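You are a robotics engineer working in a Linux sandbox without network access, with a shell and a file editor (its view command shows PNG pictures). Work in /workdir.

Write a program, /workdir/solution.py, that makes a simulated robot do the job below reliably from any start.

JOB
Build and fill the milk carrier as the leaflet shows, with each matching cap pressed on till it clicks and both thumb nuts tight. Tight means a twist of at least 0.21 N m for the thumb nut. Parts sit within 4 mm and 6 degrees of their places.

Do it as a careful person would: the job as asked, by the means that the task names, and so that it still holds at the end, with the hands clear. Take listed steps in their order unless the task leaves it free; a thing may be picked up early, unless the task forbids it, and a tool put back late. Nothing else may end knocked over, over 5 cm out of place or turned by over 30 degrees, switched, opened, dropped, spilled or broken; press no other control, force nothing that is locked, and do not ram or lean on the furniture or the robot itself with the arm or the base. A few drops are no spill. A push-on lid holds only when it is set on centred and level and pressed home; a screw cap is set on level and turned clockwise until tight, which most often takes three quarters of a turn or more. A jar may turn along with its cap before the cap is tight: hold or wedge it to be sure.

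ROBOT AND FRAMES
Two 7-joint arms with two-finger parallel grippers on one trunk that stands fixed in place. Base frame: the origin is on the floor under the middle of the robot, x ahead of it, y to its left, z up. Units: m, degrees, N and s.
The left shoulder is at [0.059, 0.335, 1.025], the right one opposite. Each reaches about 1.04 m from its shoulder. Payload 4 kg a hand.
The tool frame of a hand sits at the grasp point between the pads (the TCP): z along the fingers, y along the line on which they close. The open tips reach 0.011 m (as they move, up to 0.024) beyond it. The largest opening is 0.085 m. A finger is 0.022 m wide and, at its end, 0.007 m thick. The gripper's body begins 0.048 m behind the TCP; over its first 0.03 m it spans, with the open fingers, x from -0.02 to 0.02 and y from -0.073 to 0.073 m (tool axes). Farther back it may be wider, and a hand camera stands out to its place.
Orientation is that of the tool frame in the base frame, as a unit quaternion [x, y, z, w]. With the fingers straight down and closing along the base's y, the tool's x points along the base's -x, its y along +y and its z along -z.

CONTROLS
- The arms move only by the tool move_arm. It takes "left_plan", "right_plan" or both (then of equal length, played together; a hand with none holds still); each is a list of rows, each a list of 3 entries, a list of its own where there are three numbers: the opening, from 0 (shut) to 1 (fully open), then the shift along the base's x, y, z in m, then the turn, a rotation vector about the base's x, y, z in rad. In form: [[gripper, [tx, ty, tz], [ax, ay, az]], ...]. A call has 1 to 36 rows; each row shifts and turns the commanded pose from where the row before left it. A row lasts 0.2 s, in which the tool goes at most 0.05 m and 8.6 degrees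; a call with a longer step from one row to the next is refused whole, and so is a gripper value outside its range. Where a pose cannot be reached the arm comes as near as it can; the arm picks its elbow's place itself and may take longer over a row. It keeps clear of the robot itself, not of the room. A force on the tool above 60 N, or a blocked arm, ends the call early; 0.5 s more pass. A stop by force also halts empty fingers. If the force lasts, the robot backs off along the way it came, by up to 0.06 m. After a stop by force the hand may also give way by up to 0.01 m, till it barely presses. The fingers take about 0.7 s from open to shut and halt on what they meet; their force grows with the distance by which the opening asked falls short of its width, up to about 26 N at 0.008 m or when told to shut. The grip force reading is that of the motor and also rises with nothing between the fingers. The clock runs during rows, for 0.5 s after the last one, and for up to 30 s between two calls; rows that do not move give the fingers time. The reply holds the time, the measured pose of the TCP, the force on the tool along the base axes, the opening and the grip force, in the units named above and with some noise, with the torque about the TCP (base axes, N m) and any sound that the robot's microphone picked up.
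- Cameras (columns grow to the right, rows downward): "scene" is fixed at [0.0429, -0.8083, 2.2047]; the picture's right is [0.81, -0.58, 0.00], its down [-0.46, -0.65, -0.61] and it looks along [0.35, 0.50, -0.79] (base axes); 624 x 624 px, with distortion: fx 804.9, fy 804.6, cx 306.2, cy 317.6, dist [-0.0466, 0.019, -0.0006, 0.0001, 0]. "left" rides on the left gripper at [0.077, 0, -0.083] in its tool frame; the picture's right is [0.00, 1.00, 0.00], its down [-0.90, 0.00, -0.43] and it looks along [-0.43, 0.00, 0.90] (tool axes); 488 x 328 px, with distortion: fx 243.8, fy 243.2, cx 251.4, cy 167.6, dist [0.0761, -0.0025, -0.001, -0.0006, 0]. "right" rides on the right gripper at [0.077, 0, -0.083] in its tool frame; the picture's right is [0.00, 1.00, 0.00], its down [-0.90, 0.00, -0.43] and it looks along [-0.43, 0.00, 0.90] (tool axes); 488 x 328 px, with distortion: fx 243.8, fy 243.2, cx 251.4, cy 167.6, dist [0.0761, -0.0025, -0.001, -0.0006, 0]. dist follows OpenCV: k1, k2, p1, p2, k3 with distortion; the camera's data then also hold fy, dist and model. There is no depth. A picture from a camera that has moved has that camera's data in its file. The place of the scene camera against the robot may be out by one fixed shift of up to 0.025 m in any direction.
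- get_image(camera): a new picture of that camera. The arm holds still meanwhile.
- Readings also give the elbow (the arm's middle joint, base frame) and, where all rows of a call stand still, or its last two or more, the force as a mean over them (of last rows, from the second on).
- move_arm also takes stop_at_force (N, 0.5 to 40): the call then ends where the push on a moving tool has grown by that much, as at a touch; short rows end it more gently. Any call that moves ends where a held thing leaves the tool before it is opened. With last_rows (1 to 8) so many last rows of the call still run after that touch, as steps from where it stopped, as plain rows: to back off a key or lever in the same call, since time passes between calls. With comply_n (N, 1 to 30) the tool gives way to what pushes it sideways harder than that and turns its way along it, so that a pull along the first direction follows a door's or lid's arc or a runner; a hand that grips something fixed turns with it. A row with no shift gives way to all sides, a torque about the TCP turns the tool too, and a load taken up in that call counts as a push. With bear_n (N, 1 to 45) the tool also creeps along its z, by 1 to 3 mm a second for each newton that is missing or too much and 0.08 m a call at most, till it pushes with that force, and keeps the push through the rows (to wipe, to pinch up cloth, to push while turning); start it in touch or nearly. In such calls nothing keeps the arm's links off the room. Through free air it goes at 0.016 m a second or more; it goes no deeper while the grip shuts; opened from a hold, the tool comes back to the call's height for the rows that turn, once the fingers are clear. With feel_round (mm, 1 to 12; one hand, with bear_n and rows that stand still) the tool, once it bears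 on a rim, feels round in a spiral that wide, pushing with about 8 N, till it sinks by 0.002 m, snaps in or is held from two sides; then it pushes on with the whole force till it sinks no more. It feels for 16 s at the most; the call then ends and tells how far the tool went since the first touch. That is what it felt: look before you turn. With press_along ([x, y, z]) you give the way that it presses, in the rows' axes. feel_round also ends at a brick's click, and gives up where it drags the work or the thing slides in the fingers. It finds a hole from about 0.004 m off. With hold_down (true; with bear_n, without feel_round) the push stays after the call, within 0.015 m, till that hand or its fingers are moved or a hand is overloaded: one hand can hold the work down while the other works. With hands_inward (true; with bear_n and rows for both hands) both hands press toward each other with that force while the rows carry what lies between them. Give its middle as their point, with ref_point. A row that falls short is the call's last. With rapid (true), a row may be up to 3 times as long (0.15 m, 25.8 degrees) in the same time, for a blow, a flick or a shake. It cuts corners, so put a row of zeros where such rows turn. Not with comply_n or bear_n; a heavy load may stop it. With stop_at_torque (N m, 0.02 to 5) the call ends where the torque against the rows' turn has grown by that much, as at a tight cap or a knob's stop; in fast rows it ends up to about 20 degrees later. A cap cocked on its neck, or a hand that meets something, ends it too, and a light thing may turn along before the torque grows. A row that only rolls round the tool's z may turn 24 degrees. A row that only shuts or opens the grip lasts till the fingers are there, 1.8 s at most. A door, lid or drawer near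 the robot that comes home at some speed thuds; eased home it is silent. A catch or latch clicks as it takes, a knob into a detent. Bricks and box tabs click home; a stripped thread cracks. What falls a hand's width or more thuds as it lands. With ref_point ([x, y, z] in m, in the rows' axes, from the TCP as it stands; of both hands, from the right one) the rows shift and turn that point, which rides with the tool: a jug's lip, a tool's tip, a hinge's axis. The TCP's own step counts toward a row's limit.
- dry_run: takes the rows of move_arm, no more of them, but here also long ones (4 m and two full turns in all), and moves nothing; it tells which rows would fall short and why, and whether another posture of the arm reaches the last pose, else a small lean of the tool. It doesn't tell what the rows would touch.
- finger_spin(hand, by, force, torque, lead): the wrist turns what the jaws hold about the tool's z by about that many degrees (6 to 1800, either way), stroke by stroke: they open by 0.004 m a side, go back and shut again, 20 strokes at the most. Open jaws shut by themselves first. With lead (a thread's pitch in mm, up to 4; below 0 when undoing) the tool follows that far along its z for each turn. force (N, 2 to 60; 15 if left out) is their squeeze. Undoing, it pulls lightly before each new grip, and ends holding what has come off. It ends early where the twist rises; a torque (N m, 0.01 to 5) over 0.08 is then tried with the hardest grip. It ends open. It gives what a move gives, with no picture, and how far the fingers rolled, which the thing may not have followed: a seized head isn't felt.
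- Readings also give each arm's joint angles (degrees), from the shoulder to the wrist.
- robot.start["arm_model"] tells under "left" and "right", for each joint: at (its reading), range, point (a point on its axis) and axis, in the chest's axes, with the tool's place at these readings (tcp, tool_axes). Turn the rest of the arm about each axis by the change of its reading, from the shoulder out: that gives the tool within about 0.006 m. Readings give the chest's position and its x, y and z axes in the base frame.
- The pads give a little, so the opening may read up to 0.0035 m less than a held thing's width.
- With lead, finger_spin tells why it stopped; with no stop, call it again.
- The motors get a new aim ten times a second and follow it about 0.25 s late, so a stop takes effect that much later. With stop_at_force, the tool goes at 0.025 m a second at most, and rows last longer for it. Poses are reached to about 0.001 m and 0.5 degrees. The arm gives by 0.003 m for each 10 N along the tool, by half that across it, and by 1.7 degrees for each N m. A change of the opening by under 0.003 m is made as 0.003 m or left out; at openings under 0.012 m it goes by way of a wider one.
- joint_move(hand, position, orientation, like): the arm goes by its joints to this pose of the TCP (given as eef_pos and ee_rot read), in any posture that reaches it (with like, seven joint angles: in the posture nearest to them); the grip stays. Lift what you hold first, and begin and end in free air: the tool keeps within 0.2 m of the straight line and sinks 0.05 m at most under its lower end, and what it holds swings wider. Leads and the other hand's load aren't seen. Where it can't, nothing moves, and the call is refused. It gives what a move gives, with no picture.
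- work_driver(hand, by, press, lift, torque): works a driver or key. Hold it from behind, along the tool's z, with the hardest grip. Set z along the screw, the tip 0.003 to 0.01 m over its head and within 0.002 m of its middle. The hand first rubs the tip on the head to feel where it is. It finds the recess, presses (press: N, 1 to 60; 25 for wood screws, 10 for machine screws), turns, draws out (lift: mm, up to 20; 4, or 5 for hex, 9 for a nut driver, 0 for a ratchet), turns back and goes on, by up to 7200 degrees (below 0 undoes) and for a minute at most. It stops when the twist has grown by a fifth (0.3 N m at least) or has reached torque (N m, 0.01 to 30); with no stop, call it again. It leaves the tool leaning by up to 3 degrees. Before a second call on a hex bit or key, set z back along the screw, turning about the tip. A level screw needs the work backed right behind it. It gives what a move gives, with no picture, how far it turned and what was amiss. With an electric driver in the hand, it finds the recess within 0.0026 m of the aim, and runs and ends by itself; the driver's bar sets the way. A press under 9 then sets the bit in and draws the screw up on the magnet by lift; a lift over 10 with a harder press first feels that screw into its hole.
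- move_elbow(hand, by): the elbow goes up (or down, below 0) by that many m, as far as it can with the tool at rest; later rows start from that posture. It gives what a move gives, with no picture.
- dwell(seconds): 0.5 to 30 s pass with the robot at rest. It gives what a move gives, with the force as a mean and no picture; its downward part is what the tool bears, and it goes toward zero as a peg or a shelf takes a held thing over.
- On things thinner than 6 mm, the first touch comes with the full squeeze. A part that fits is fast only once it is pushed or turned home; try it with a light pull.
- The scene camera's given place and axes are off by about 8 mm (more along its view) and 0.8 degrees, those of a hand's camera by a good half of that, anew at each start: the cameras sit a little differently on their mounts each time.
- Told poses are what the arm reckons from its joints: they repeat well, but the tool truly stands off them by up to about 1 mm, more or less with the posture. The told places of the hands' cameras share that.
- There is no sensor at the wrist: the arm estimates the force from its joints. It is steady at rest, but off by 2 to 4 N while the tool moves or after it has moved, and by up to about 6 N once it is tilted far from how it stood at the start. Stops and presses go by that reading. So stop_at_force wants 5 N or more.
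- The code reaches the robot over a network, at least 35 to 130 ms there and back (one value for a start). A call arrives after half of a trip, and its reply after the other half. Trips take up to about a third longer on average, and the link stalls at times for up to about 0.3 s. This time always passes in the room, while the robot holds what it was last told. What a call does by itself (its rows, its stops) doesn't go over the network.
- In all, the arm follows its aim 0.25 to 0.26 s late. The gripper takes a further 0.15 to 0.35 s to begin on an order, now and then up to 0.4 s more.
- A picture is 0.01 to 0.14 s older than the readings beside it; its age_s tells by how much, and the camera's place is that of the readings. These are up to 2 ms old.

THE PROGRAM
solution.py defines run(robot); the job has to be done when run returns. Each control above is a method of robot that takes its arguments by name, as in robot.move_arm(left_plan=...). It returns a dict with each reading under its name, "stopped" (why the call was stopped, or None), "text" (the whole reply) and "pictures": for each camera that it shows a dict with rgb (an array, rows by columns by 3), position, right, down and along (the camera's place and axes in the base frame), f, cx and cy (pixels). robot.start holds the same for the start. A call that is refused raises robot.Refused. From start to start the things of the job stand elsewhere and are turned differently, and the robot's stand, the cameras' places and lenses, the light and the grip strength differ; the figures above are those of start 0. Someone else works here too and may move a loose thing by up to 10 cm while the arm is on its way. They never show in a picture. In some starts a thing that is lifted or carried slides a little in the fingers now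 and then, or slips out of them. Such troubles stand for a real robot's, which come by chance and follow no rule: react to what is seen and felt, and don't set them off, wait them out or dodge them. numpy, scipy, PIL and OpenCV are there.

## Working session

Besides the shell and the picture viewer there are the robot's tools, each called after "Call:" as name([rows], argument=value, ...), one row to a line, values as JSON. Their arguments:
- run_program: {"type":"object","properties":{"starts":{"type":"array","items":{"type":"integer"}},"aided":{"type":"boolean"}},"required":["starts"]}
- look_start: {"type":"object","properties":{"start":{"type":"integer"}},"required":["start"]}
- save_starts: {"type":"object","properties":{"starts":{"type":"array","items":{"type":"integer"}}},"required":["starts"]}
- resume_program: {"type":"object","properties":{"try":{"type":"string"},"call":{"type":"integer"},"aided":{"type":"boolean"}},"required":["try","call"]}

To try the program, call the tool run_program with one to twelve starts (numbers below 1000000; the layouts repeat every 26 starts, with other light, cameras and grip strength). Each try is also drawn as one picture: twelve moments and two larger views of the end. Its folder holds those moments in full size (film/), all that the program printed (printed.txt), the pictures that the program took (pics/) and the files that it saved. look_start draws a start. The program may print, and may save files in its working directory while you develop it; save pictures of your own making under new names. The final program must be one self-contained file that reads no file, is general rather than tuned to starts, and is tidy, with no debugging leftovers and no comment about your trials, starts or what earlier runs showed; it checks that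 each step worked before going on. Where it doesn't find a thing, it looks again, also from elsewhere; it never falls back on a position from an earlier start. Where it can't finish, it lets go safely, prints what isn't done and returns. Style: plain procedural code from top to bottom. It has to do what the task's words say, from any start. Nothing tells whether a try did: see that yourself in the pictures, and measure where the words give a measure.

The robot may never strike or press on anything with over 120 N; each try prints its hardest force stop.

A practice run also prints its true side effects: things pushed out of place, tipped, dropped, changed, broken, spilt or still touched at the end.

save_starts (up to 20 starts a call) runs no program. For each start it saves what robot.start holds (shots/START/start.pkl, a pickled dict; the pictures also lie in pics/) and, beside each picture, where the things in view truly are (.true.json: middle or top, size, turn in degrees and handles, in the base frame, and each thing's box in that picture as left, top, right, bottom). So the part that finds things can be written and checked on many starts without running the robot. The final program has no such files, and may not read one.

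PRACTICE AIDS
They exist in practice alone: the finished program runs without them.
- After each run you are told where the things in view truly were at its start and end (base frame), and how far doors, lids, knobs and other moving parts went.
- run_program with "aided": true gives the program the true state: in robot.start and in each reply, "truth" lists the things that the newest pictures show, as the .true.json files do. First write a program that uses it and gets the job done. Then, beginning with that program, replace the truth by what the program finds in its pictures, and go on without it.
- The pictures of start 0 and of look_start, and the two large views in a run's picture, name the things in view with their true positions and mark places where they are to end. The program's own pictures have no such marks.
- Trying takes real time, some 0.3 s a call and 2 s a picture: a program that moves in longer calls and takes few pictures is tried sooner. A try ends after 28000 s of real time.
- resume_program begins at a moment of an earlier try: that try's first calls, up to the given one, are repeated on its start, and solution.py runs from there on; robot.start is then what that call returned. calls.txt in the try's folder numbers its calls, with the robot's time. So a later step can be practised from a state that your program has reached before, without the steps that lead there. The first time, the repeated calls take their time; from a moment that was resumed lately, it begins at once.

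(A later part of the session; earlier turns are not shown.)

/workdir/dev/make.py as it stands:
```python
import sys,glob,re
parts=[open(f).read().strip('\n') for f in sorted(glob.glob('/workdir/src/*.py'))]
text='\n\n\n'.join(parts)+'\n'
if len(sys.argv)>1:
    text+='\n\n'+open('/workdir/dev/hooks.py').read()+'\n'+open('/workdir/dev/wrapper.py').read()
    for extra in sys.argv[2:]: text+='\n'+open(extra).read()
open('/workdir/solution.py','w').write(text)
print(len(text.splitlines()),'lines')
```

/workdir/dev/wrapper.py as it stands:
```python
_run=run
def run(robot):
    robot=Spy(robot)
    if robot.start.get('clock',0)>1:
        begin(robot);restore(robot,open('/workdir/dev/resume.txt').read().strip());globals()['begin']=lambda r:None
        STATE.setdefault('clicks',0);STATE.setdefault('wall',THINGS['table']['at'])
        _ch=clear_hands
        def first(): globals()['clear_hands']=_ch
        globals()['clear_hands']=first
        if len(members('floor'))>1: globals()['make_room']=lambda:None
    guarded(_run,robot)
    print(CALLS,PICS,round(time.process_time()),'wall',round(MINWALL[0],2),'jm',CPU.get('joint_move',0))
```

```bash
cd /workdir; cp -r src bak/src_044; python3 dev/make.py; cp solution.py bak/solution_044.py; python3 -m py_compile solution.py && wc -l solution.py; python3 -m pyflakes solution.py 2>/dev/null | head; diff solution.py bak/solution_043.py | head -70; grep -n "open(\|print(\|import " solution.py
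```

```text
2754 lines
2754 solution.py
487,488d486
< SLOTS = ([(0.066, 0.0038, 0, y) for y in (-0.0675, -0.0355)] + [(0.087, 0.0067, 0, 0.0006)] + [(0.087, 0.0047, 0, y) for y in (0.0366, 0.071)]
<          + [(0.0133, 0.0057, x, y) for x in (-0.04, 0.04) for y in (0.111, 0.159)])
506,507d503
<     "slots": kind([box(-0.1, 0.1, -0.089, 0.182, 0, 0.001)],
<                   [prism(oblong(*slot)[::-1], 0, 0.018, ends=(1,), sides=False, spacing=0.006) for slot in SLOTS], symmetry=2 * np.pi),
1194,1205d1189
< def is_other_way_up(name, view):
<     """Whether a close view from above shows a cap's shaded hollow where its even top should be, or the reverse."""
<     upright, middle = THINGS[name]["at"][2, 2], middle_of(name)
<     if abs(upright) < 0.97 or unit(eye_of(view)[:3, 3] - middle)[2] < 0.6:
<         return False
<     points = np.array([[x, y, 0.008] for radius in np.arange(0.002, 0.017, 0.002) for x, y in circle(radius, count=int(3000 * radius))])
<     pixels = project(view, middle + points)[0].astype(np.float32)
<     shades = np.log(cv2.remap(cv2.GaussianBlur(view["image"].max(2), (0, 0), 0.8), *pixels.T[:, None], cv2.INTER_LINEAR)[0] + 4)
<     unevenness = np.std(shades - points @ np.linalg.lstsq(points, shades, rcond=None)[0])
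<     return unevenness > 0.17 if upright > 0 else unevenness < 0.12
< 
< 
1848,1852c1832,1834
<     """See whether a lost part has pushed the rack or knocked the boards in it. Without its slots, the rack would fit at false places too."""
<     thing, before = THINGS.pop(lost), THINGS["rack"]["at"]
<     add_thing("slots", "slots", before, "rack")
<     if align("rack", views, 0.003)[0] < 0.65:
<         set_frame("rack", before)
---
>     """See whether a lost part has pushed the rack or knocked the boards in it."""
>     thing = THINGS.pop(lost)
>     if not locate("rack", views):
1854d1835
<     del THINGS["slots"]
1985,1986d1965
<     if THINGS[name]["kind"] == "cap" and 0 < THINGS[name]["doubts"] < 3 and is_other_way_up(name, views[0]):
<         THINGS[name].update(at=THINGS[name]["at"] @ frame(z=0.016, tilt=(np.pi, 0)), doubts=3)
2130c2109
<     doubtful = STATE["misses"] or THINGS[name]["kind"] == "end board" or THINGS[name]["at"][2, 3] > spot[2, 3] + 0.004
---
>     doubtful = THINGS[name]["kind"] == "end board" or THINGS[name]["at"][2, 3] > spot[2, 3] + 0.004
8:import itertools
9:from collections import namedtuple
11:import cv2
12:import numpy as np
13:from scipy.optimize import least_squares
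14:from scipy.sparse import csr_matrix
15:from scipy.sparse.csgraph import dijkstra
16:from scipy.spatial import cKDTree
17:from scipy.spatial.transform import Rotation
2733:    print(f"Not finished: {reason}. Not in place: {', '.join(left) or 'nothing'}. The thumb nuts are not known to be tight.")
```

Call:
run_program(starts=[200,201,202,203,204,205,206,207,208,209,210,211])

```text
start 200: the program ran to its end; ended at 1400 s after 551 calls; force stops 0; side effects: none; picture: runs/044_start200/film.png
truly, at the start (base frame, m): carrier floor middle [0.668, -0.097, 0.844], turned -85.0 degrees; end board middle [0.7, 0.347, 0.835], turned -82.0 degrees; side board middle [0.713, 0.257, 0.78], turned 8.0 degrees; short divider middle [0.728, 0.152, 0.775], turned -82.0 degrees; freezer block middle [0.581, -0.333, 0.792], turned -153.0 degrees; end board middle [0.707, 0.299, 0.835], turned -82.0 degrees; side board middle [0.718, 0.223, 0.78], turned 8.0 degrees; short divider middle [0.733, 0.12, 0.775], turned -82.0 degrees; freezer block middle [0.515, -0.272, 0.792], turned 168.0 degrees; long divider middle [0.723, 0.187, 0.775], turned 8.0 degrees; handle bar middle [0.884, -0.136, 0.748], turned 89.0 degrees; plain milk bottle middle [0.758, -0.436, 0.81], turned 65.0 degrees; cacao milk bottle middle [0.657, -0.454, 0.81], turned 53.0 degrees; cacao milk bottle middle [0.503, -0.189, 0.81], turned 69.0 degrees; plain milk bottle middle [0.537, -0.416, 0.81], turned -79.0 degrees; thumb nut middle [0.552, 0.24, 0.748], turned 46.0 degrees
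truly, at the end (base frame, m): carrier floor middle [0.604, -0.063, 0.844], turned -86.0 degrees; end board middle [0.609, -0.151, 0.833], turned -86.0 degrees; side board middle [0.672, -0.058, 0.792], turned -87.0 degrees; short divider middle [0.602, -0.045, 0.787], turned -87.0 degrees; freezer block middle [0.639, -0.06, 0.809], turned -87.0 degrees; end board middle [0.599, 0.025, 0.833], turned 93.0 degrees; side board middle [0.535, -0.066, 0.792], turned -87.0 degrees; freezer block middle [0.568, -0.065, 0.809], turned 93.0 degrees; handle bar middle [0.604, -0.063, 0.924], turned 93.0 degrees; cacao milk bottle middle [0.637, -0.011, 0.827], turned 146.0 degrees; plain milk bottle middle [0.567, -0.015, 0.827], turned 0.0 degrees; thumb nut middle [0.597, 0.045, 0.94], turned -47.0 degrees; thumb nut middle [0.61, -0.171, 0.94], turned -57.0 degrees; green cap middle [0.643, -0.111, 0.893], turned -157.0 degrees; red cap middle [0.637, -0.011, 0.893], turned -66.0 degrees; green cap middle [0.567, -0.015, 0.893], turned 64.0 degrees

start 201: the program ran to its end; ended at 1400 s after 502 calls; force stops 0; side effects: none; picture: runs/044_start201/film.png
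truly, at the start (base frame, m): carrier floor middle [0.396, -0.601, 0.844], turned -131.0 degrees; end board middle [0.698, -0.332, 0.835], turned -135.0 degrees; side board middle [0.634, -0.397, 0.78], turned -45.0 degrees; short divider middle [0.559, -0.472, 0.775], turned -135.0 degrees; freezer block middle [0.187, -0.695, 0.792], turned 137.0 degrees; end board middle [0.664, -0.366, 0.835], turned -135.0 degrees; side board middle [0.61, -0.421, 0.78], turned -45.0 degrees; short divider middle [0.537, -0.495, 0.775], turned -135.0 degrees; freezer block middle [0.211, -0.945, 0.792], turned -120.0 degrees; long divider middle [0.585, -0.446, 0.775], turned -45.0 degrees; handle bar middle [0.525, -0.709, 0.748], turned -134.0 degrees; plain milk bottle middle [0.353, -0.812, 0.81], turned -23.0 degrees; cacao milk bottle middle [0.128, -0.624, 0.81], turned -24.0 degrees; cacao milk bottle middle [0.306, -0.927, 0.81], turned -149.0 degrees; plain milk bottle middle [0.075, -0.692, 0.81], turned 29.0 degrees; thumb nut middle [0.268, -0.723, 0.748], turned -126.0 degrees
truly, at the end (base frame, m): carrier floor middle [0.396, -0.601, 0.844], turned -131.0 degrees; end board middle [0.454, -0.535, 0.833], turned 49.0 degrees; side board middle [0.345, -0.556, 0.792], turned 49.0 degrees; short divider middle [0.385, -0.615, 0.787], turned -131.0 degrees; freezer block middle [0.369, -0.578, 0.809], turned -131.0 degrees; end board middle [0.338, -0.668, 0.833], turned -131.0 degrees; side board middle [0.448, -0.647, 0.792], turned 49.0 degrees; short divider middle [0.409, -0.588, 0.787], turned -132.0 degrees; freezer block middle [0.423, -0.624, 0.809], turned -131.0 degrees; long divider middle [0.396, -0.601, 0.787], turned 49.0 degrees; handle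 bar middle [0.396, -0.601, 0.924], turned -132.0 degrees; plain milk bottle middle [0.402, -0.54, 0.827], turned 56.0 degrees; cacao milk bottle middle [0.456, -0.587, 0.827], turned -45.0 degrees; cacao milk bottle middle [0.335, -0.616, 0.827], turned 172.0 degrees; plain milk bottle middle [0.389, -0.663, 0.827], turned 93.0 degrees; thumb nut middle [0.467, -0.52, 0.94], turned 151.0 degrees

start 202: the program ran to its end; ended at 1305 s after 498 calls; force stops 0; side effects: none; picture: runs/044_start202/film.png
truly, at the start (base frame, m): carrier floor middle [0.703, 0.02, 0.844], turned -90.0 degrees; end board middle [0.725, 0.423, 0.835], turned -93.0 degrees; side board middle [0.721, 0.332, 0.78], turned -3.0 degrees; short divider middle [0.716, 0.226, 0.775], turned -93.0 degrees; freezer block middle [0.634, -0.153, 0.792], turned 163.0 degrees; end board middle [0.723, 0.375, 0.835], turned -93.0 degrees; side board middle [0.719, 0.298, 0.78], turned -3.0 degrees; short divider middle [0.714, 0.194, 0.775], turned -93.0 degrees; freezer block middle [0.704, -0.366, 0.792], turned 45.0 degrees; long divider middle [0.717, 0.262, 0.775], turned -3.0 degrees; handle bar middle [0.833, 0.021, 0.748], turned -81.0 degrees; plain milk bottle middle [0.65, -0.239, 0.81], turned 21.0 degrees; cacao milk bottle middle [0.554, -0.211, 0.81], turned -52.0 degrees; cacao milk bottle middle [0.745, -0.207, 0.81], turned -125.0 degrees; plain milk bottle middle [0.562, -0.312, 0.81], turned 92.0 degrees; thumb nut middle [0.552, -0.082, 0.748], turned -114.0 degrees
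truly, at the end (base frame, m): carrier floor middle [0.604, 0.022, 0.844], turned -86.0 degrees; end board middle [0.597, 0.11, 0.833], turned 94.0 degrees; side board middle [0.534, 0.017, 0.792], turned -86.0 degrees; freezer block middle [0.568, 0.02, 0.809], turned 94.0 degrees; end board middle [0.61, -0.066, 0.833], turned -86.0 degrees; side board middle [0.672, 0.026, 0.792], turned -86.0 degrees; short divider middle [0.602, 0.04, 0.787], turned -86.0 degrees; freezer block middle [0.639, 0.025, 0.809], turned 94.0 degrees; handle bar middle [0.603, 0.022, 0.924], turned -86.0 degrees; cacao milk bottle middle [0.571, -0.031, 0.827], turned 26.0 degrees; cacao milk bottle middle [0.635, 0.075, 0.827], turned -61.0 degrees; plain milk bottle middle [0.565, 0.071, 0.827], turned 155.0 degrees; thumb nut middle [0.596, 0.13, 0.94], turned -177.0 degrees; thumb nut middle [0.611, -0.086, 0.94], turned 125.0 degrees; green cap middle [0.642, -0.026, 0.893], turned 142.0 degrees; red cap middle [0.571, -0.031, 0.893], turned 90.0 degrees

start 203: the program ran to its end; ended at 413 s after 303 calls; force stops 0; side effects: none; picture: runs/044_start203/film.png
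truly, at the start (base frame, m): carrier floor middle [0.72, 0.1, 0.844], turned -91.0 degrees; end board middle [0.738, 0.528, 0.835], turned -92.0 degrees; side board middle [0.735, 0.438, 0.78], turned -2.0 degrees; short divider middle [0.731, 0.332, 0.775], turned -92.0 degrees; freezer block middle [0.826, -0.262, 0.792], turned -64.0 degrees; end board middle [0.736, 0.481, 0.835], turned -92.0 degrees; side board middle [0.734, 0.404, 0.78], turned -2.0 degrees; short divider middle [0.73, 0.3, 0.775], turned -92.0 degrees; freezer block middle [0.561, 0.197, 0.792], turned 89.0 degrees; long divider middle [0.733, 0.368, 0.775], turned -2.0 degrees; handle bar middle [0.849, 0.113, 0.748], turned -97.0 degrees; plain milk bottle middle [0.573, -0.105, 0.81], turned -75.0 degrees; cacao milk bottle middle [0.721, -0.085, 0.81], turned 94.0 degrees; cacao milk bottle middle [0.73, -0.18, 0.81], turned -50.0 degrees; plain milk bottle middle [0.567, -0.195, 0.81], turned -60.0 degrees; thumb nut middle [0.56, 0.111, 0.748], turned 56.0 degrees
truly, at the end (base frame, m): carrier floor middle [0.604, 0.127, 0.844], turned -86.0 degrees; end board middle [0.738, 0.528, 0.835], turned -92.0 degrees; side board middle [0.735, 0.438, 0.78], turned -2.0 degrees; short divider middle [0.731, 0.332, 0.775], turned -92.0 degrees; freezer block middle [0.826, -0.262, 0.792], turned -64.0 degrees; end board middle [0.736, 0.481, 0.835], turned -92.0 degrees; side board middle [0.734, 0.404, 0.78], turned -2.0 degrees; short divider middle [0.73, 0.3, 0.775], turned -92.0 degrees; freezer block middle [0.644, -0.139, 0.792], turned 150.0 degrees; long divider middle [0.733, 0.368, 0.775], turned -2.0 degrees; handle bar middle [0.849, 0.113, 0.748], turned -97.0 degrees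; plain milk bottle middle [0.573, -0.105, 0.81], turned -75.0 degrees; cacao milk bottle middle [0.721, -0.085, 0.81], turned 94.0 degrees; cacao milk bottle middle [0.73, -0.18, 0.81], turned -50.0 degrees; plain milk bottle middle [0.567, -0.195, 0.81], turned -60.0 degrees; thumb nut middle [0.643, 0.601, 0.748], turned 71.0 degrees
Not finished: no room for the left elbow. Not in place: 2 x end board, 1 x long divider, 2 x side board, 2 x short divider, 2 x block, 4 x bottle, 4 x cap, 1 x bar, 2 x nut. The thumb nuts are not known to be tight.

start 204: the program ran to its end; ended at 1672 s after 628 calls; force stops 0; side effects: none; picture: runs/044_start204/film.png
truly, at the start (base frame, m): carrier floor middle [0.426, -0.626, 0.844], turned -141.0 degrees; end board middle [0.715, -0.335, 0.835], turned -134.0 degrees; side board middle [0.652, -0.4, 0.78], turned -44.0 degrees; short divider middle [0.577, -0.475, 0.775], turned -134.0 degrees; freezer block middle [0.294, -0.537, 0.792], turned 4.0 degrees; end board middle [0.682, -0.369, 0.835], turned -134.0 degrees; side board middle [0.628, -0.424, 0.78], turned -44.0 degrees; short divider middle [0.555, -0.498, 0.775], turned -134.0 degrees; freezer block middle [0.087, -0.765, 0.792], turned -104.0 degrees; long divider middle [0.603, -0.45, 0.775], turned -44.0 degrees; handle bar middle [0.63, -0.653, 0.748], turned 42.0 degrees; plain milk bottle middle [0.295, -0.93, 0.81], turned -27.0 degrees; cacao milk bottle middle [0.211, -0.676, 0.81], turned -118.0 degrees; cacao milk bottle middle [0.386, -0.869, 0.81], turned 163.0 degrees; plain milk bottle middle [0.276, -0.764, 0.81], turned -140.0 degrees; thumb nut middle [0.518, -0.761, 0.748], turned 31.0 degrees
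truly, at the end (base frame, m): carrier floor middle [0.43, -0.628, 0.844], turned -143.0 degrees; end board middle [0.501, -0.576, 0.833], turned 37.0 degrees; side board middle [0.473, -0.683, 0.792], turned 37.0 degrees; short divider middle [0.444, -0.619, 0.787], turned -143.0 degrees; freezer block middle [0.409, -0.601, 0.809], turned -143.0 degrees; end board middle [0.36, -0.682, 0.833], turned -143.0 degrees; side board middle [0.389, -0.573, 0.792], turned 37.0 degrees; short divider middle [0.416, -0.641, 0.787], turned -143.0 degrees; freezer block middle [0.451, -0.658, 0.809], turned -143.0 degrees; long divider middle [0.43, -0.63, 0.787], turned 37.0 degrees; handle bar middle [0.431, -0.628, 0.924], turned 37.0 degrees; plain milk bottle middle [0.412, -0.687, 0.827], turned 55.0 degrees; cacao milk bottle middle [0.493, -0.626, 0.827], turned -21.0 degrees; cacao milk bottle middle [0.369, -0.631, 0.827], turned 111.0 degrees; plain milk bottle middle [0.449, -0.57, 0.827], turned -72.0 degrees; thumb nut middle [0.344, -0.694, 0.94], turned 23.0 degrees

start 205: the program ran to its end; ended at 1301 s after 488 calls; force stops 0; side effects: none; picture: runs/044_start205/film.png
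truly, at the start (base frame, m): carrier floor middle [0.403, -0.612, 0.844], turned -132.0 degrees; end board middle [0.71, -0.328, 0.835], turned -136.0 degrees; side board middle [0.645, -0.391, 0.78], turned -46.0 degrees; short divider middle [0.569, -0.465, 0.775], turned -136.0 degrees; freezer block middle [0.047, -0.711, 0.792], turned 133.0 degrees; end board middle [0.675, -0.361, 0.835], turned -136.0 degrees; side board middle [0.62, -0.415, 0.78], turned -46.0 degrees; short divider middle [0.546, -0.488, 0.775], turned -136.0 degrees; freezer block middle [0.249, -0.539, 0.792], turned -167.0 degrees; long divider middle [0.595, -0.44, 0.775], turned -46.0 degrees; handle bar middle [0.506, -0.726, 0.748], turned -146.0 degrees; plain milk bottle middle [0.359, -0.824, 0.81], turned -10.0 degrees; cacao milk bottle middle [0.181, -0.84, 0.81], turned 116.0 degrees; cacao milk bottle middle [0.265, -0.767, 0.81], turned 101.0 degrees; plain milk bottle middle [0.097, -0.769, 0.81], turned 10.0 degrees; thumb nut middle [0.133, -0.656, 0.748], turned -33.0 degrees
truly, at the end (base frame, m): carrier floor middle [0.403, -0.612, 0.844], turned -132.0 degrees; end board middle [0.461, -0.547, 0.833], turned 48.0 degrees; side board middle [0.35, -0.566, 0.792], turned 48.0 degrees; short divider middle [0.414, -0.598, 0.787], turned -132.0 degrees; freezer block middle [0.376, -0.588, 0.809], turned -132.0 degrees; end board middle [0.343, -0.677, 0.833], turned -132.0 degrees; side board middle [0.453, -0.659, 0.792], turned 48.0 degrees; short divider middle [0.39, -0.625, 0.787], turned -132.0 degrees; freezer block middle [0.429, -0.636, 0.809], turned -132.0 degrees; long divider middle [0.402, -0.611, 0.787], turned 48.0 degrees; handle bar middle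 [0.402, -0.613, 0.924], turned -132.0 degrees; plain milk bottle middle [0.41, -0.551, 0.827], turned 68.0 degrees; cacao milk bottle middle [0.341, -0.625, 0.827], turned 89.0 degrees; cacao milk bottle middle [0.463, -0.598, 0.827], turned 58.0 degrees; plain milk bottle middle [0.394, -0.674, 0.827], turned 119.0 degrees; thumb nut middle [0.33, -0.692, 0.94], turned -14.0 degrees

start 206: the program ran to its end; ended at 1562 s after 613 calls; force stops 0; side effects: none; picture: runs/044_start206/film.png
truly, at the start (base frame, m): carrier floor middle [0.706, 0.017, 0.844], turned -97.0 degrees; end board middle [0.708, 0.43, 0.835], turned -90.0 degrees; side board middle [0.708, 0.339, 0.78], turned 0.0 degrees; short divider middle [0.708, 0.233, 0.775], turned -90.0 degrees; freezer block middle [0.587, -0.197, 0.792], turned 30.0 degrees; end board middle [0.708, 0.382, 0.835], turned -90.0 degrees; side board middle [0.708, 0.305, 0.78], turned 0.0 degrees; short divider middle [0.708, 0.201, 0.775], turned -90.0 degrees; freezer block middle [0.506, 0.038, 0.792], turned -5.0 degrees; long divider middle [0.708, 0.269, 0.775], turned 0.0 degrees; handle bar middle [0.839, 0.03, 0.748], turned -88.0 degrees; plain milk bottle middle [0.748, -0.196, 0.81], turned -109.0 degrees; cacao milk bottle middle [0.781, -0.301, 0.81], turned 177.0 degrees; cacao milk bottle middle [0.553, -0.346, 0.81], turned 26.0 degrees; plain milk bottle middle [0.653, -0.299, 0.81], turned 99.0 degrees; thumb nut middle [0.568, -0.018, 0.748], turned 76.0 degrees
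truly, at the end (base frame, m): carrier floor middle [0.603, 0.028, 0.844], turned -86.0 degrees; end board middle [0.597, 0.115, 0.833], turned 94.0 degrees; side board middle [0.672, 0.033, 0.792], turned -85.0 degrees; short divider middle [0.604, 0.01, 0.787], turned -86.0 degrees; freezer block middle [0.638, 0.03, 0.809], turned 94.0 degrees; end board middle [0.61, -0.06, 0.833], turned -85.0 degrees; side board middle [0.535, 0.023, 0.792], turned -85.0 degrees; short divider middle [0.602, 0.045, 0.787], turned -85.0 degrees; freezer block middle [0.568, 0.025, 0.809], turned -85.0 degrees; long divider middle [0.603, 0.027, 0.787], turned -86.0 degrees; handle bar middle [0.603, 0.028, 0.924], turned -86.0 degrees; plain milk bottle middle [0.643, -0.02, 0.827], turned -59.0 degrees; cacao milk bottle middle [0.635, 0.079, 0.827], turned -103.0 degrees; cacao milk bottle middle [0.572, -0.026, 0.827], turned 120.0 degrees; plain milk bottle middle [0.563, 0.075, 0.827], turned 163.0 degrees; thumb nut middle [0.595, 0.136, 0.94], turned -155.0 degrees

start 207: the program ran to its end; ended at 1214 s after 458 calls; force stops 0; side effects: none; picture: runs/044_start207/film.png
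truly, at the start (base frame, m): carrier floor middle [0.415, -0.576, 0.844], turned -138.0 degrees; end board middle [0.699, -0.303, 0.835], turned -135.0 degrees; side board middle [0.634, -0.367, 0.78], turned -45.0 degrees; short divider middle [0.559, -0.442, 0.775], turned -135.0 degrees; freezer block middle [0.142, -0.776, 0.792], turned 31.0 degrees; end board middle [0.665, -0.337, 0.835], turned -135.0 degrees; side board middle [0.61, -0.391, 0.78], turned -45.0 degrees; short divider middle [0.537, -0.465, 0.775], turned -135.0 degrees; freezer block middle [0.018, -0.759, 0.792], turned 107.0 degrees; long divider middle [0.585, -0.416, 0.775], turned -45.0 degrees; handle bar middle [0.588, -0.623, 0.748], turned -142.0 degrees; plain milk bottle middle [0.217, -0.636, 0.81], turned 58.0 degrees; cacao milk bottle middle [0.276, -0.765, 0.81], turned -70.0 degrees; cacao milk bottle middle [0.306, -0.875, 0.81], turned -145.0 degrees; plain milk bottle middle [0.16, -0.876, 0.81], turned -164.0 degrees; thumb nut middle [0.369, -0.376, 0.748], turned 11.0 degrees
truly, at the end (base frame, m): carrier floor middle [0.415, -0.576, 0.844], turned -138.0 degrees; end board middle [0.48, -0.517, 0.833], turned 42.0 degrees; side board middle [0.369, -0.526, 0.792], turned 42.0 degrees; short divider middle [0.402, -0.588, 0.787], turned -137.0 degrees; freezer block middle [0.44, -0.602, 0.809], turned 42.0 degrees; end board middle [0.35, -0.636, 0.833], turned -138.0 degrees; side board middle [0.462, -0.628, 0.792], turned 42.0 degrees; short divider middle [0.429, -0.564, 0.787], turned -138.0 degrees; freezer block middle [0.391, -0.551, 0.809], turned -138.0 degrees; long divider middle [0.415, -0.576, 0.787], turned 42.0 degrees; handle bar middle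 [0.415, -0.576, 0.924], turned -138.0 degrees; plain milk bottle middle [0.402, -0.638, 0.827], turned 133.0 degrees; cacao milk bottle middle [0.354, -0.583, 0.827], turned -133.0 degrees; cacao milk bottle middle [0.476, -0.568, 0.827], turned -43.0 degrees; plain milk bottle middle [0.428, -0.516, 0.827], turned -77.0 degrees; thumb nut middle [0.495, -0.503, 0.94], turned -91.0 degrees

start 208: the program ran to its end; ended at 1283 s after 486 calls; force stops 0; side effects: none; picture: runs/044_start208/film.png
truly, at the start (base frame, m): carrier floor middle [0.697, 0.019, 0.844], turned -92.0 degrees; end board middle [0.756, 0.425, 0.835], turned -91.0 degrees; side board middle [0.753, 0.334, 0.78], turned -1.0 degrees; short divider middle [0.751, 0.228, 0.775], turned -91.0 degrees; freezer block middle [0.607, -0.35, 0.792], turned 117.0 degrees; end board middle [0.754, 0.377, 0.835], turned -91.0 degrees; side board middle [0.752, 0.3, 0.78], turned -1.0 degrees; short divider middle [0.75, 0.196, 0.775], turned -91.0 degrees; freezer block middle [0.765, -0.275, 0.792], turned -89.0 degrees; long divider middle [0.751, 0.264, 0.775], turned -1.0 degrees; handle bar middle [0.826, 0.037, 0.748], turned -89.0 degrees; plain milk bottle middle [0.693, -0.352, 0.81], turned 51.0 degrees; cacao milk bottle middle [0.706, -0.207, 0.81], turned 111.0 degrees; cacao milk bottle middle [0.617, -0.241, 0.81], turned 54.0 degrees; plain milk bottle middle [0.804, -0.158, 0.81], turned -90.0 degrees; thumb nut middle [0.549, -0.106, 0.748], turned -88.0 degrees
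truly, at the end (base frame, m): carrier floor middle [0.604, 0.024, 0.844], turned -86.0 degrees; end board middle [0.598, 0.112, 0.833], turned 94.0 degrees; side board middle [0.673, 0.029, 0.792], turned -86.0 degrees; short divider middle [0.606, 0.006, 0.787], turned -86.0 degrees; freezer block middle [0.569, 0.021, 0.809], turned 94.0 degrees; end board middle [0.61, -0.064, 0.833], turned -86.0 degrees; side board middle [0.536, 0.02, 0.792], turned -86.0 degrees; short divider middle [0.603, 0.042, 0.787], turned -86.0 degrees; freezer block middle [0.639, 0.026, 0.809], turned -86.0 degrees; long divider middle [0.604, 0.024, 0.787], turned -86.0 degrees; handle bar middle [0.604, 0.024, 0.924], turned -86.0 degrees; plain milk bottle middle [0.566, 0.071, 0.827], turned 115.0 degrees; cacao milk bottle middle [0.572, -0.029, 0.827], turned -171.0 degrees; cacao milk bottle middle [0.636, 0.076, 0.827], turned 118.0 degrees; plain milk bottle middle [0.644, -0.025, 0.827], turned -26.0 degrees; thumb nut middle [0.597, 0.132, 0.94], turned 72.0 degrees

start 209: the program ran to its end; ended at 1299 s after 495 calls; force stops 0; side effects: none; picture: runs/044_start209/film.png
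truly, at the start (base frame, m): carrier floor middle [0.714, -0.01, 0.844], turned -94.0 degrees; end board middle [0.765, 0.395, 0.835], turned -95.0 degrees; side board middle [0.757, 0.304, 0.78], turned -5.0 degrees; short divider middle [0.748, 0.199, 0.775], turned -95.0 degrees; freezer block middle [0.537, 0.012, 0.792], turned -137.0 degrees; end board middle [0.761, 0.347, 0.835], turned -95.0 degrees; side board middle [0.755, 0.271, 0.78], turned -5.0 degrees; short divider middle [0.746, 0.167, 0.775], turned -95.0 degrees; freezer block middle [0.756, -0.209, 0.792], turned 126.0 degrees; long divider middle [0.751, 0.235, 0.775], turned -5.0 degrees; handle bar middle [0.861, -0.057, 0.748], turned -92.0 degrees; plain milk bottle middle [0.632, -0.218, 0.81], turned -82.0 degrees; cacao milk bottle middle [0.567, -0.312, 0.81], turned 36.0 degrees; cacao milk bottle middle [0.806, -0.324, 0.81], turned -79.0 degrees; plain milk bottle middle [0.644, -0.402, 0.81], turned -4.0 degrees; thumb nut middle [0.569, 0.09, 0.748], turned -23.0 degrees
truly, at the end (base frame, m): carrier floor middle [0.604, 0.0, 0.844], turned -86.0 degrees; end board middle [0.598, 0.088, 0.833], turned 93.0 degrees; side board middle [0.535, -0.003, 0.792], turned -86.0 degrees; freezer block middle [0.569, -0.002, 0.809], turned -86.0 degrees; end board middle [0.61, -0.087, 0.833], turned -86.0 degrees; side board middle [0.672, 0.004, 0.792], turned -86.0 degrees; short divider middle [0.603, 0.018, 0.787], turned -86.0 degrees; freezer block middle [0.639, 0.003, 0.809], turned 94.0 degrees; handle bar middle [0.604, 0.001, 0.924], turned -86.0 degrees; plain milk bottle middle [0.565, 0.049, 0.827], turned -35.0 degrees; cacao milk bottle middle [0.572, -0.053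, 0.827], turned 130.0 degrees; cacao milk bottle middle [0.636, 0.054, 0.827], turned -3.0 degrees; thumb nut middle [0.597, 0.108, 0.94], turned -50.0 degrees; thumb nut middle [0.611, -0.107, 0.94], turned -164.0 degrees; green cap middle [0.565, 0.049, 0.893], turned -9.0 degrees; red cap middle [0.572, -0.053, 0.893], turned 115.0 degrees

start 210: the program ran to its end; ended at 1292 s after 498 calls; force stops 0; side effects: none; picture: runs/044_start210/film.png
truly, at the start (base frame, m): carrier floor middle [0.709, -0.08, 0.844], turned -89.0 degrees; end board middle [0.696, 0.335, 0.835], turned -88.0 degrees; side board middle [0.7, 0.244, 0.78], turned 2.0 degrees; short divider middle [0.703, 0.138, 0.775], turned -88.0 degrees; freezer block middle [0.574, -0.256, 0.792], turned 35.0 degrees; end board middle [0.698, 0.287, 0.835], turned -88.0 degrees; side board middle [0.701, 0.21, 0.78], turned 2.0 degrees; short divider middle [0.704, 0.106, 0.775], turned -88.0 degrees; freezer block middle [0.683, -0.357, 0.792], turned 18.0 degrees; long divider middle [0.702, 0.174, 0.775], turned 2.0 degrees; handle bar middle [0.882, -0.102, 0.748], turned -93.0 degrees; plain milk bottle middle [0.77, -0.307, 0.81], turned -171.0 degrees; cacao milk bottle middle [0.675, -0.449, 0.81], turned 50.0 degrees; cacao milk bottle middle [0.574, -0.391, 0.81], turned -102.0 degrees; plain milk bottle middle [0.559, -0.495, 0.81], turned 145.0 degrees; thumb nut middle [0.503, -0.208, 0.748], turned 29.0 degrees
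truly, at the end (base frame, m): carrier floor middle [0.603, -0.066, 0.844], turned -86.0 degrees; end board middle [0.609, -0.154, 0.833], turned -86.0 degrees; side board middle [0.672, -0.062, 0.792], turned -86.0 degrees; short divider middle [0.605, -0.084, 0.787], turned -87.0 degrees; freezer block middle [0.639, -0.064, 0.809], turned 94.0 degrees; end board middle [0.598, 0.022, 0.833], turned 94.0 degrees; side board middle [0.535, -0.07, 0.792], turned -87.0 degrees; short divider middle [0.602, -0.049, 0.787], turned -87.0 degrees; freezer block middle [0.568, -0.068, 0.809], turned 94.0 degrees; handle bar middle [0.603, -0.067, 0.924], turned -86.0 degrees; cacao milk bottle middle [0.571, -0.12, 0.827], turned 158.0 degrees; cacao milk bottle middle [0.636, -0.014, 0.827], turned -7.0 degrees; plain milk bottle middle [0.566, -0.018, 0.827], turned -139.0 degrees; thumb nut middle [0.596, 0.042, 0.94], turned 3.0 degrees; green cap middle [0.566, -0.018, 0.893], turned -110.0 degrees; red cap middle [0.571, -0.12, 0.893], turned 79.0 degrees

start 211: the program ran to its end; ended at 1365 s after 538 calls; force stops 0; side effects: none; picture: runs/044_start211/film.png
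truly, at the start (base frame, m): carrier floor middle [0.718, -0.091, 0.844], turned -86.0 degrees; end board middle [0.705, 0.333, 0.835], turned -102.0 degrees; side board middle [0.687, 0.244, 0.78], turned -12.0 degrees; short divider middle [0.665, 0.14, 0.775], turned -102.0 degrees; freezer block middle [0.679, -0.439, 0.792], turned 2.0 degrees; end board middle [0.695, 0.286, 0.835], turned -102.0 degrees; side board middle [0.68, 0.211, 0.78], turned -12.0 degrees; short divider middle [0.659, 0.109, 0.775], turned -102.0 degrees; freezer block middle [0.517, -0.092, 0.792], turned -112.0 degrees; long divider middle [0.672, 0.176, 0.775], turned -12.0 degrees; handle bar middle [0.854, -0.038, 0.748], turned -97.0 degrees; plain milk bottle middle [0.627, -0.284, 0.81], turned 5.0 degrees; cacao milk bottle middle [0.77, -0.391, 0.81], turned -37.0 degrees; cacao milk bottle middle [0.582, -0.395, 0.81], turned 68.0 degrees; plain milk bottle middle [0.521, -0.486, 0.81], turned -41.0 degrees; thumb nut middle [0.582, -0.119, 0.748], turned 149.0 degrees
truly, at the end (base frame, m): carrier floor middle [0.604, -0.069, 0.844], turned -86.0 degrees; end board middle [0.598, 0.019, 0.833], turned 94.0 degrees; side board middle [0.535, -0.074, 0.792], turned -86.0 degrees; freezer block middle [0.639, -0.067, 0.809], turned 94.0 degrees; end board middle [0.61, -0.157, 0.833], turned -86.0 degrees; side board middle [0.673, -0.065, 0.792], turned -86.0 degrees; short divider middle [0.603, -0.052, 0.787], turned -86.0 degrees; freezer block middle [0.569, -0.072, 0.809], turned -86.0 degrees; handle bar middle [0.604, -0.069, 0.924], turned -86.0 degrees; cacao milk bottle middle [0.637, -0.017, 0.827], turned 42.0 degrees; plain milk bottle middle [0.566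, -0.022, 0.827], turned 30.0 degrees; thumb nut middle [0.597, 0.038, 0.94], turned 100.0 degrees; thumb nut middle [0.611, -0.177, 0.94], turned -114.0 degrees; green cap middle [0.643, -0.118, 0.893], turned -17.0 degrees; red cap middle [0.637, -0.017, 0.893], turned 138.0 degrees; green cap middle [0.566, -0.022, 0.893], turned -59.0 degrees
```

```bash
cd /workdir; for d in runs/044_start*; do echo "$d: $(cat $d/printed.txt | head -c 200)"; done; ls runs/044_start203; ls runs/044_start203/pics | wc -l; tail -n 130 runs/044_start203/calls.txt | cut -c1-220
```

```text
runs/044_start200: 
runs/044_start201: 
runs/044_start202: 
runs/044_start203: Not finished: no room for the left elbow. Not in place: 2 x end board, 1 x long divider, 2 x side board, 2 x short divider, 2 x block, 4 x bottle, 4 x cap, 1 x bar, 2 x nut. The thumb nuts are not kno
runs/044_start204: 
runs/044_start205: 
runs/044_start206: 
runs/044_start207: 
runs/044_start208: 
runs/044_start209: 
runs/044_start210: 
runs/044_start211: 
calls.txt
film
film.png
pics
printed.txt
solution.py
68
168 232.5 s joint_move
169 233.5 s joint_move
170 236.7 s move_arm
171 237.6 s joint_move
172 238.7 s joint_move
173 239.7 s joint_move
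174 240.7 s joint_move
175 243.7 s move_arm
176 244.6 s joint_move
177 245.7 s move_arm
178 245.8 s get_image
179 248.0 s move_arm
180 249.6 s move_arm
181 251.0 s move_arm
182 252.6 s move_arm
183 252.7 s get_image
184 253.9 s joint_move
185 257.6 s move_arm
186 259.7 s joint_move
187 260.6 s joint_move
188 261.8 s joint_move
189 262.8 s joint_move
190 263.9 s joint_move
191 265.8 s move_arm
192 267.7 s joint_move
193 268.7 s move_arm
194 269.8 s joint_move
195 270.7 s move_arm
196 271.8 s joint_move
197 272.6 s move_arm
198 273.6 s joint_move
199 274.6 s move_arm
200 275.6 s move_arm
201 276.7 s joint_move
202 278.0 s move_arm
203 278.1 s get_image
204 279.4 s joint_move
205 280.4 s joint_move
206 281.4 s joint_move
207 282.4 s joint_move
208 283.9 s move_arm
209 284.9 s move_arm
210 285.9 s move_arm
211 286.7 s move_arm
212 287.6 s move_arm
213 288.8 s joint_move
214 289.6 s move_arm
215 290.8 s move_arm
216 294.2 s move_arm
217 294.3 s get_image
218 294.4 s get_image
219 296.8 s move_arm
220 299.0 s move_arm
221 301.2 s move_arm
222 308.2 s move_arm
223 309.6 s move_arm
224 311.2 s move_arm
225 312.6 s move_arm
226 314.2 s move_arm
227 314.3 s get_image
228 314.4 s get_image
229 320.2 s move_arm
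230 321.3 s joint_move
231 322.4 s joint_move
232 324.2 s move_arm
233 325.0 s move_arm
234 325.8 s move_arm
235 326.6 s move_arm
236 327.7 s joint_move
237 328.5 s move_arm
238 329.3 s move_arm
239 330.2 s move_arm
240 331.6 s move_arm
241 332.4 s move_arm
242 333.4 s joint_move
243 334.2 s joint_move
244 335.2 s move_arm
245 336.0 s joint_move
246 336.8 s joint_move
247 337.6 s move_arm
248 338.4 s move_arm
249 339.7 s move_arm
250 340.5 s move_arm
251 341.4 s joint_move
252 342.1 s joint_move
253 345.1 s move_arm
254 346.3 s joint_move
255 347.1 s joint_move
256 348.3 s joint_move
257 349.3 s joint_move
258 350.3 s joint_move
259 351.1 s move_arm
260 357.7 s move_arm
261 358.5 s move_arm
262 360.4 s joint_move
263 361.9 s move_arm
264 362.9 s move_arm
265 364.8 s joint_move
266 366.5 s move_arm
267 369.7 s move_arm
268 370.8 s joint_move
269 371.8 s joint_move
270 372.8 s joint_move
271 373.8 s joint_move
272 374.8 s joint_move
273 375.6 s move_arm
274 381.5 s move_arm
275 382.3 s move_arm
276 383.5 s joint_move
277 384.3 s move_arm
278 385.2 s move_arm
279 386.3 s joint_move
280 387.9 s move_arm
281 391.3 s move_arm
282 392.3 s move_arm
283 393.4 s joint_move
284 394.4 s joint_move
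285 395.4 s joint_move
286 396.4 s joint_move
287 397.4 s joint_move
288 398.4 s move_arm
289 404.4 s move_arm
290 405.2 s move_arm
291 406.3 s joint_move
292 407.2 s move_arm
293 408.1 s move_arm
294 409.2 s joint_move
295 410.7 s move_arm
296 412.0 s move_arm
297 413.0 s move_arm
```

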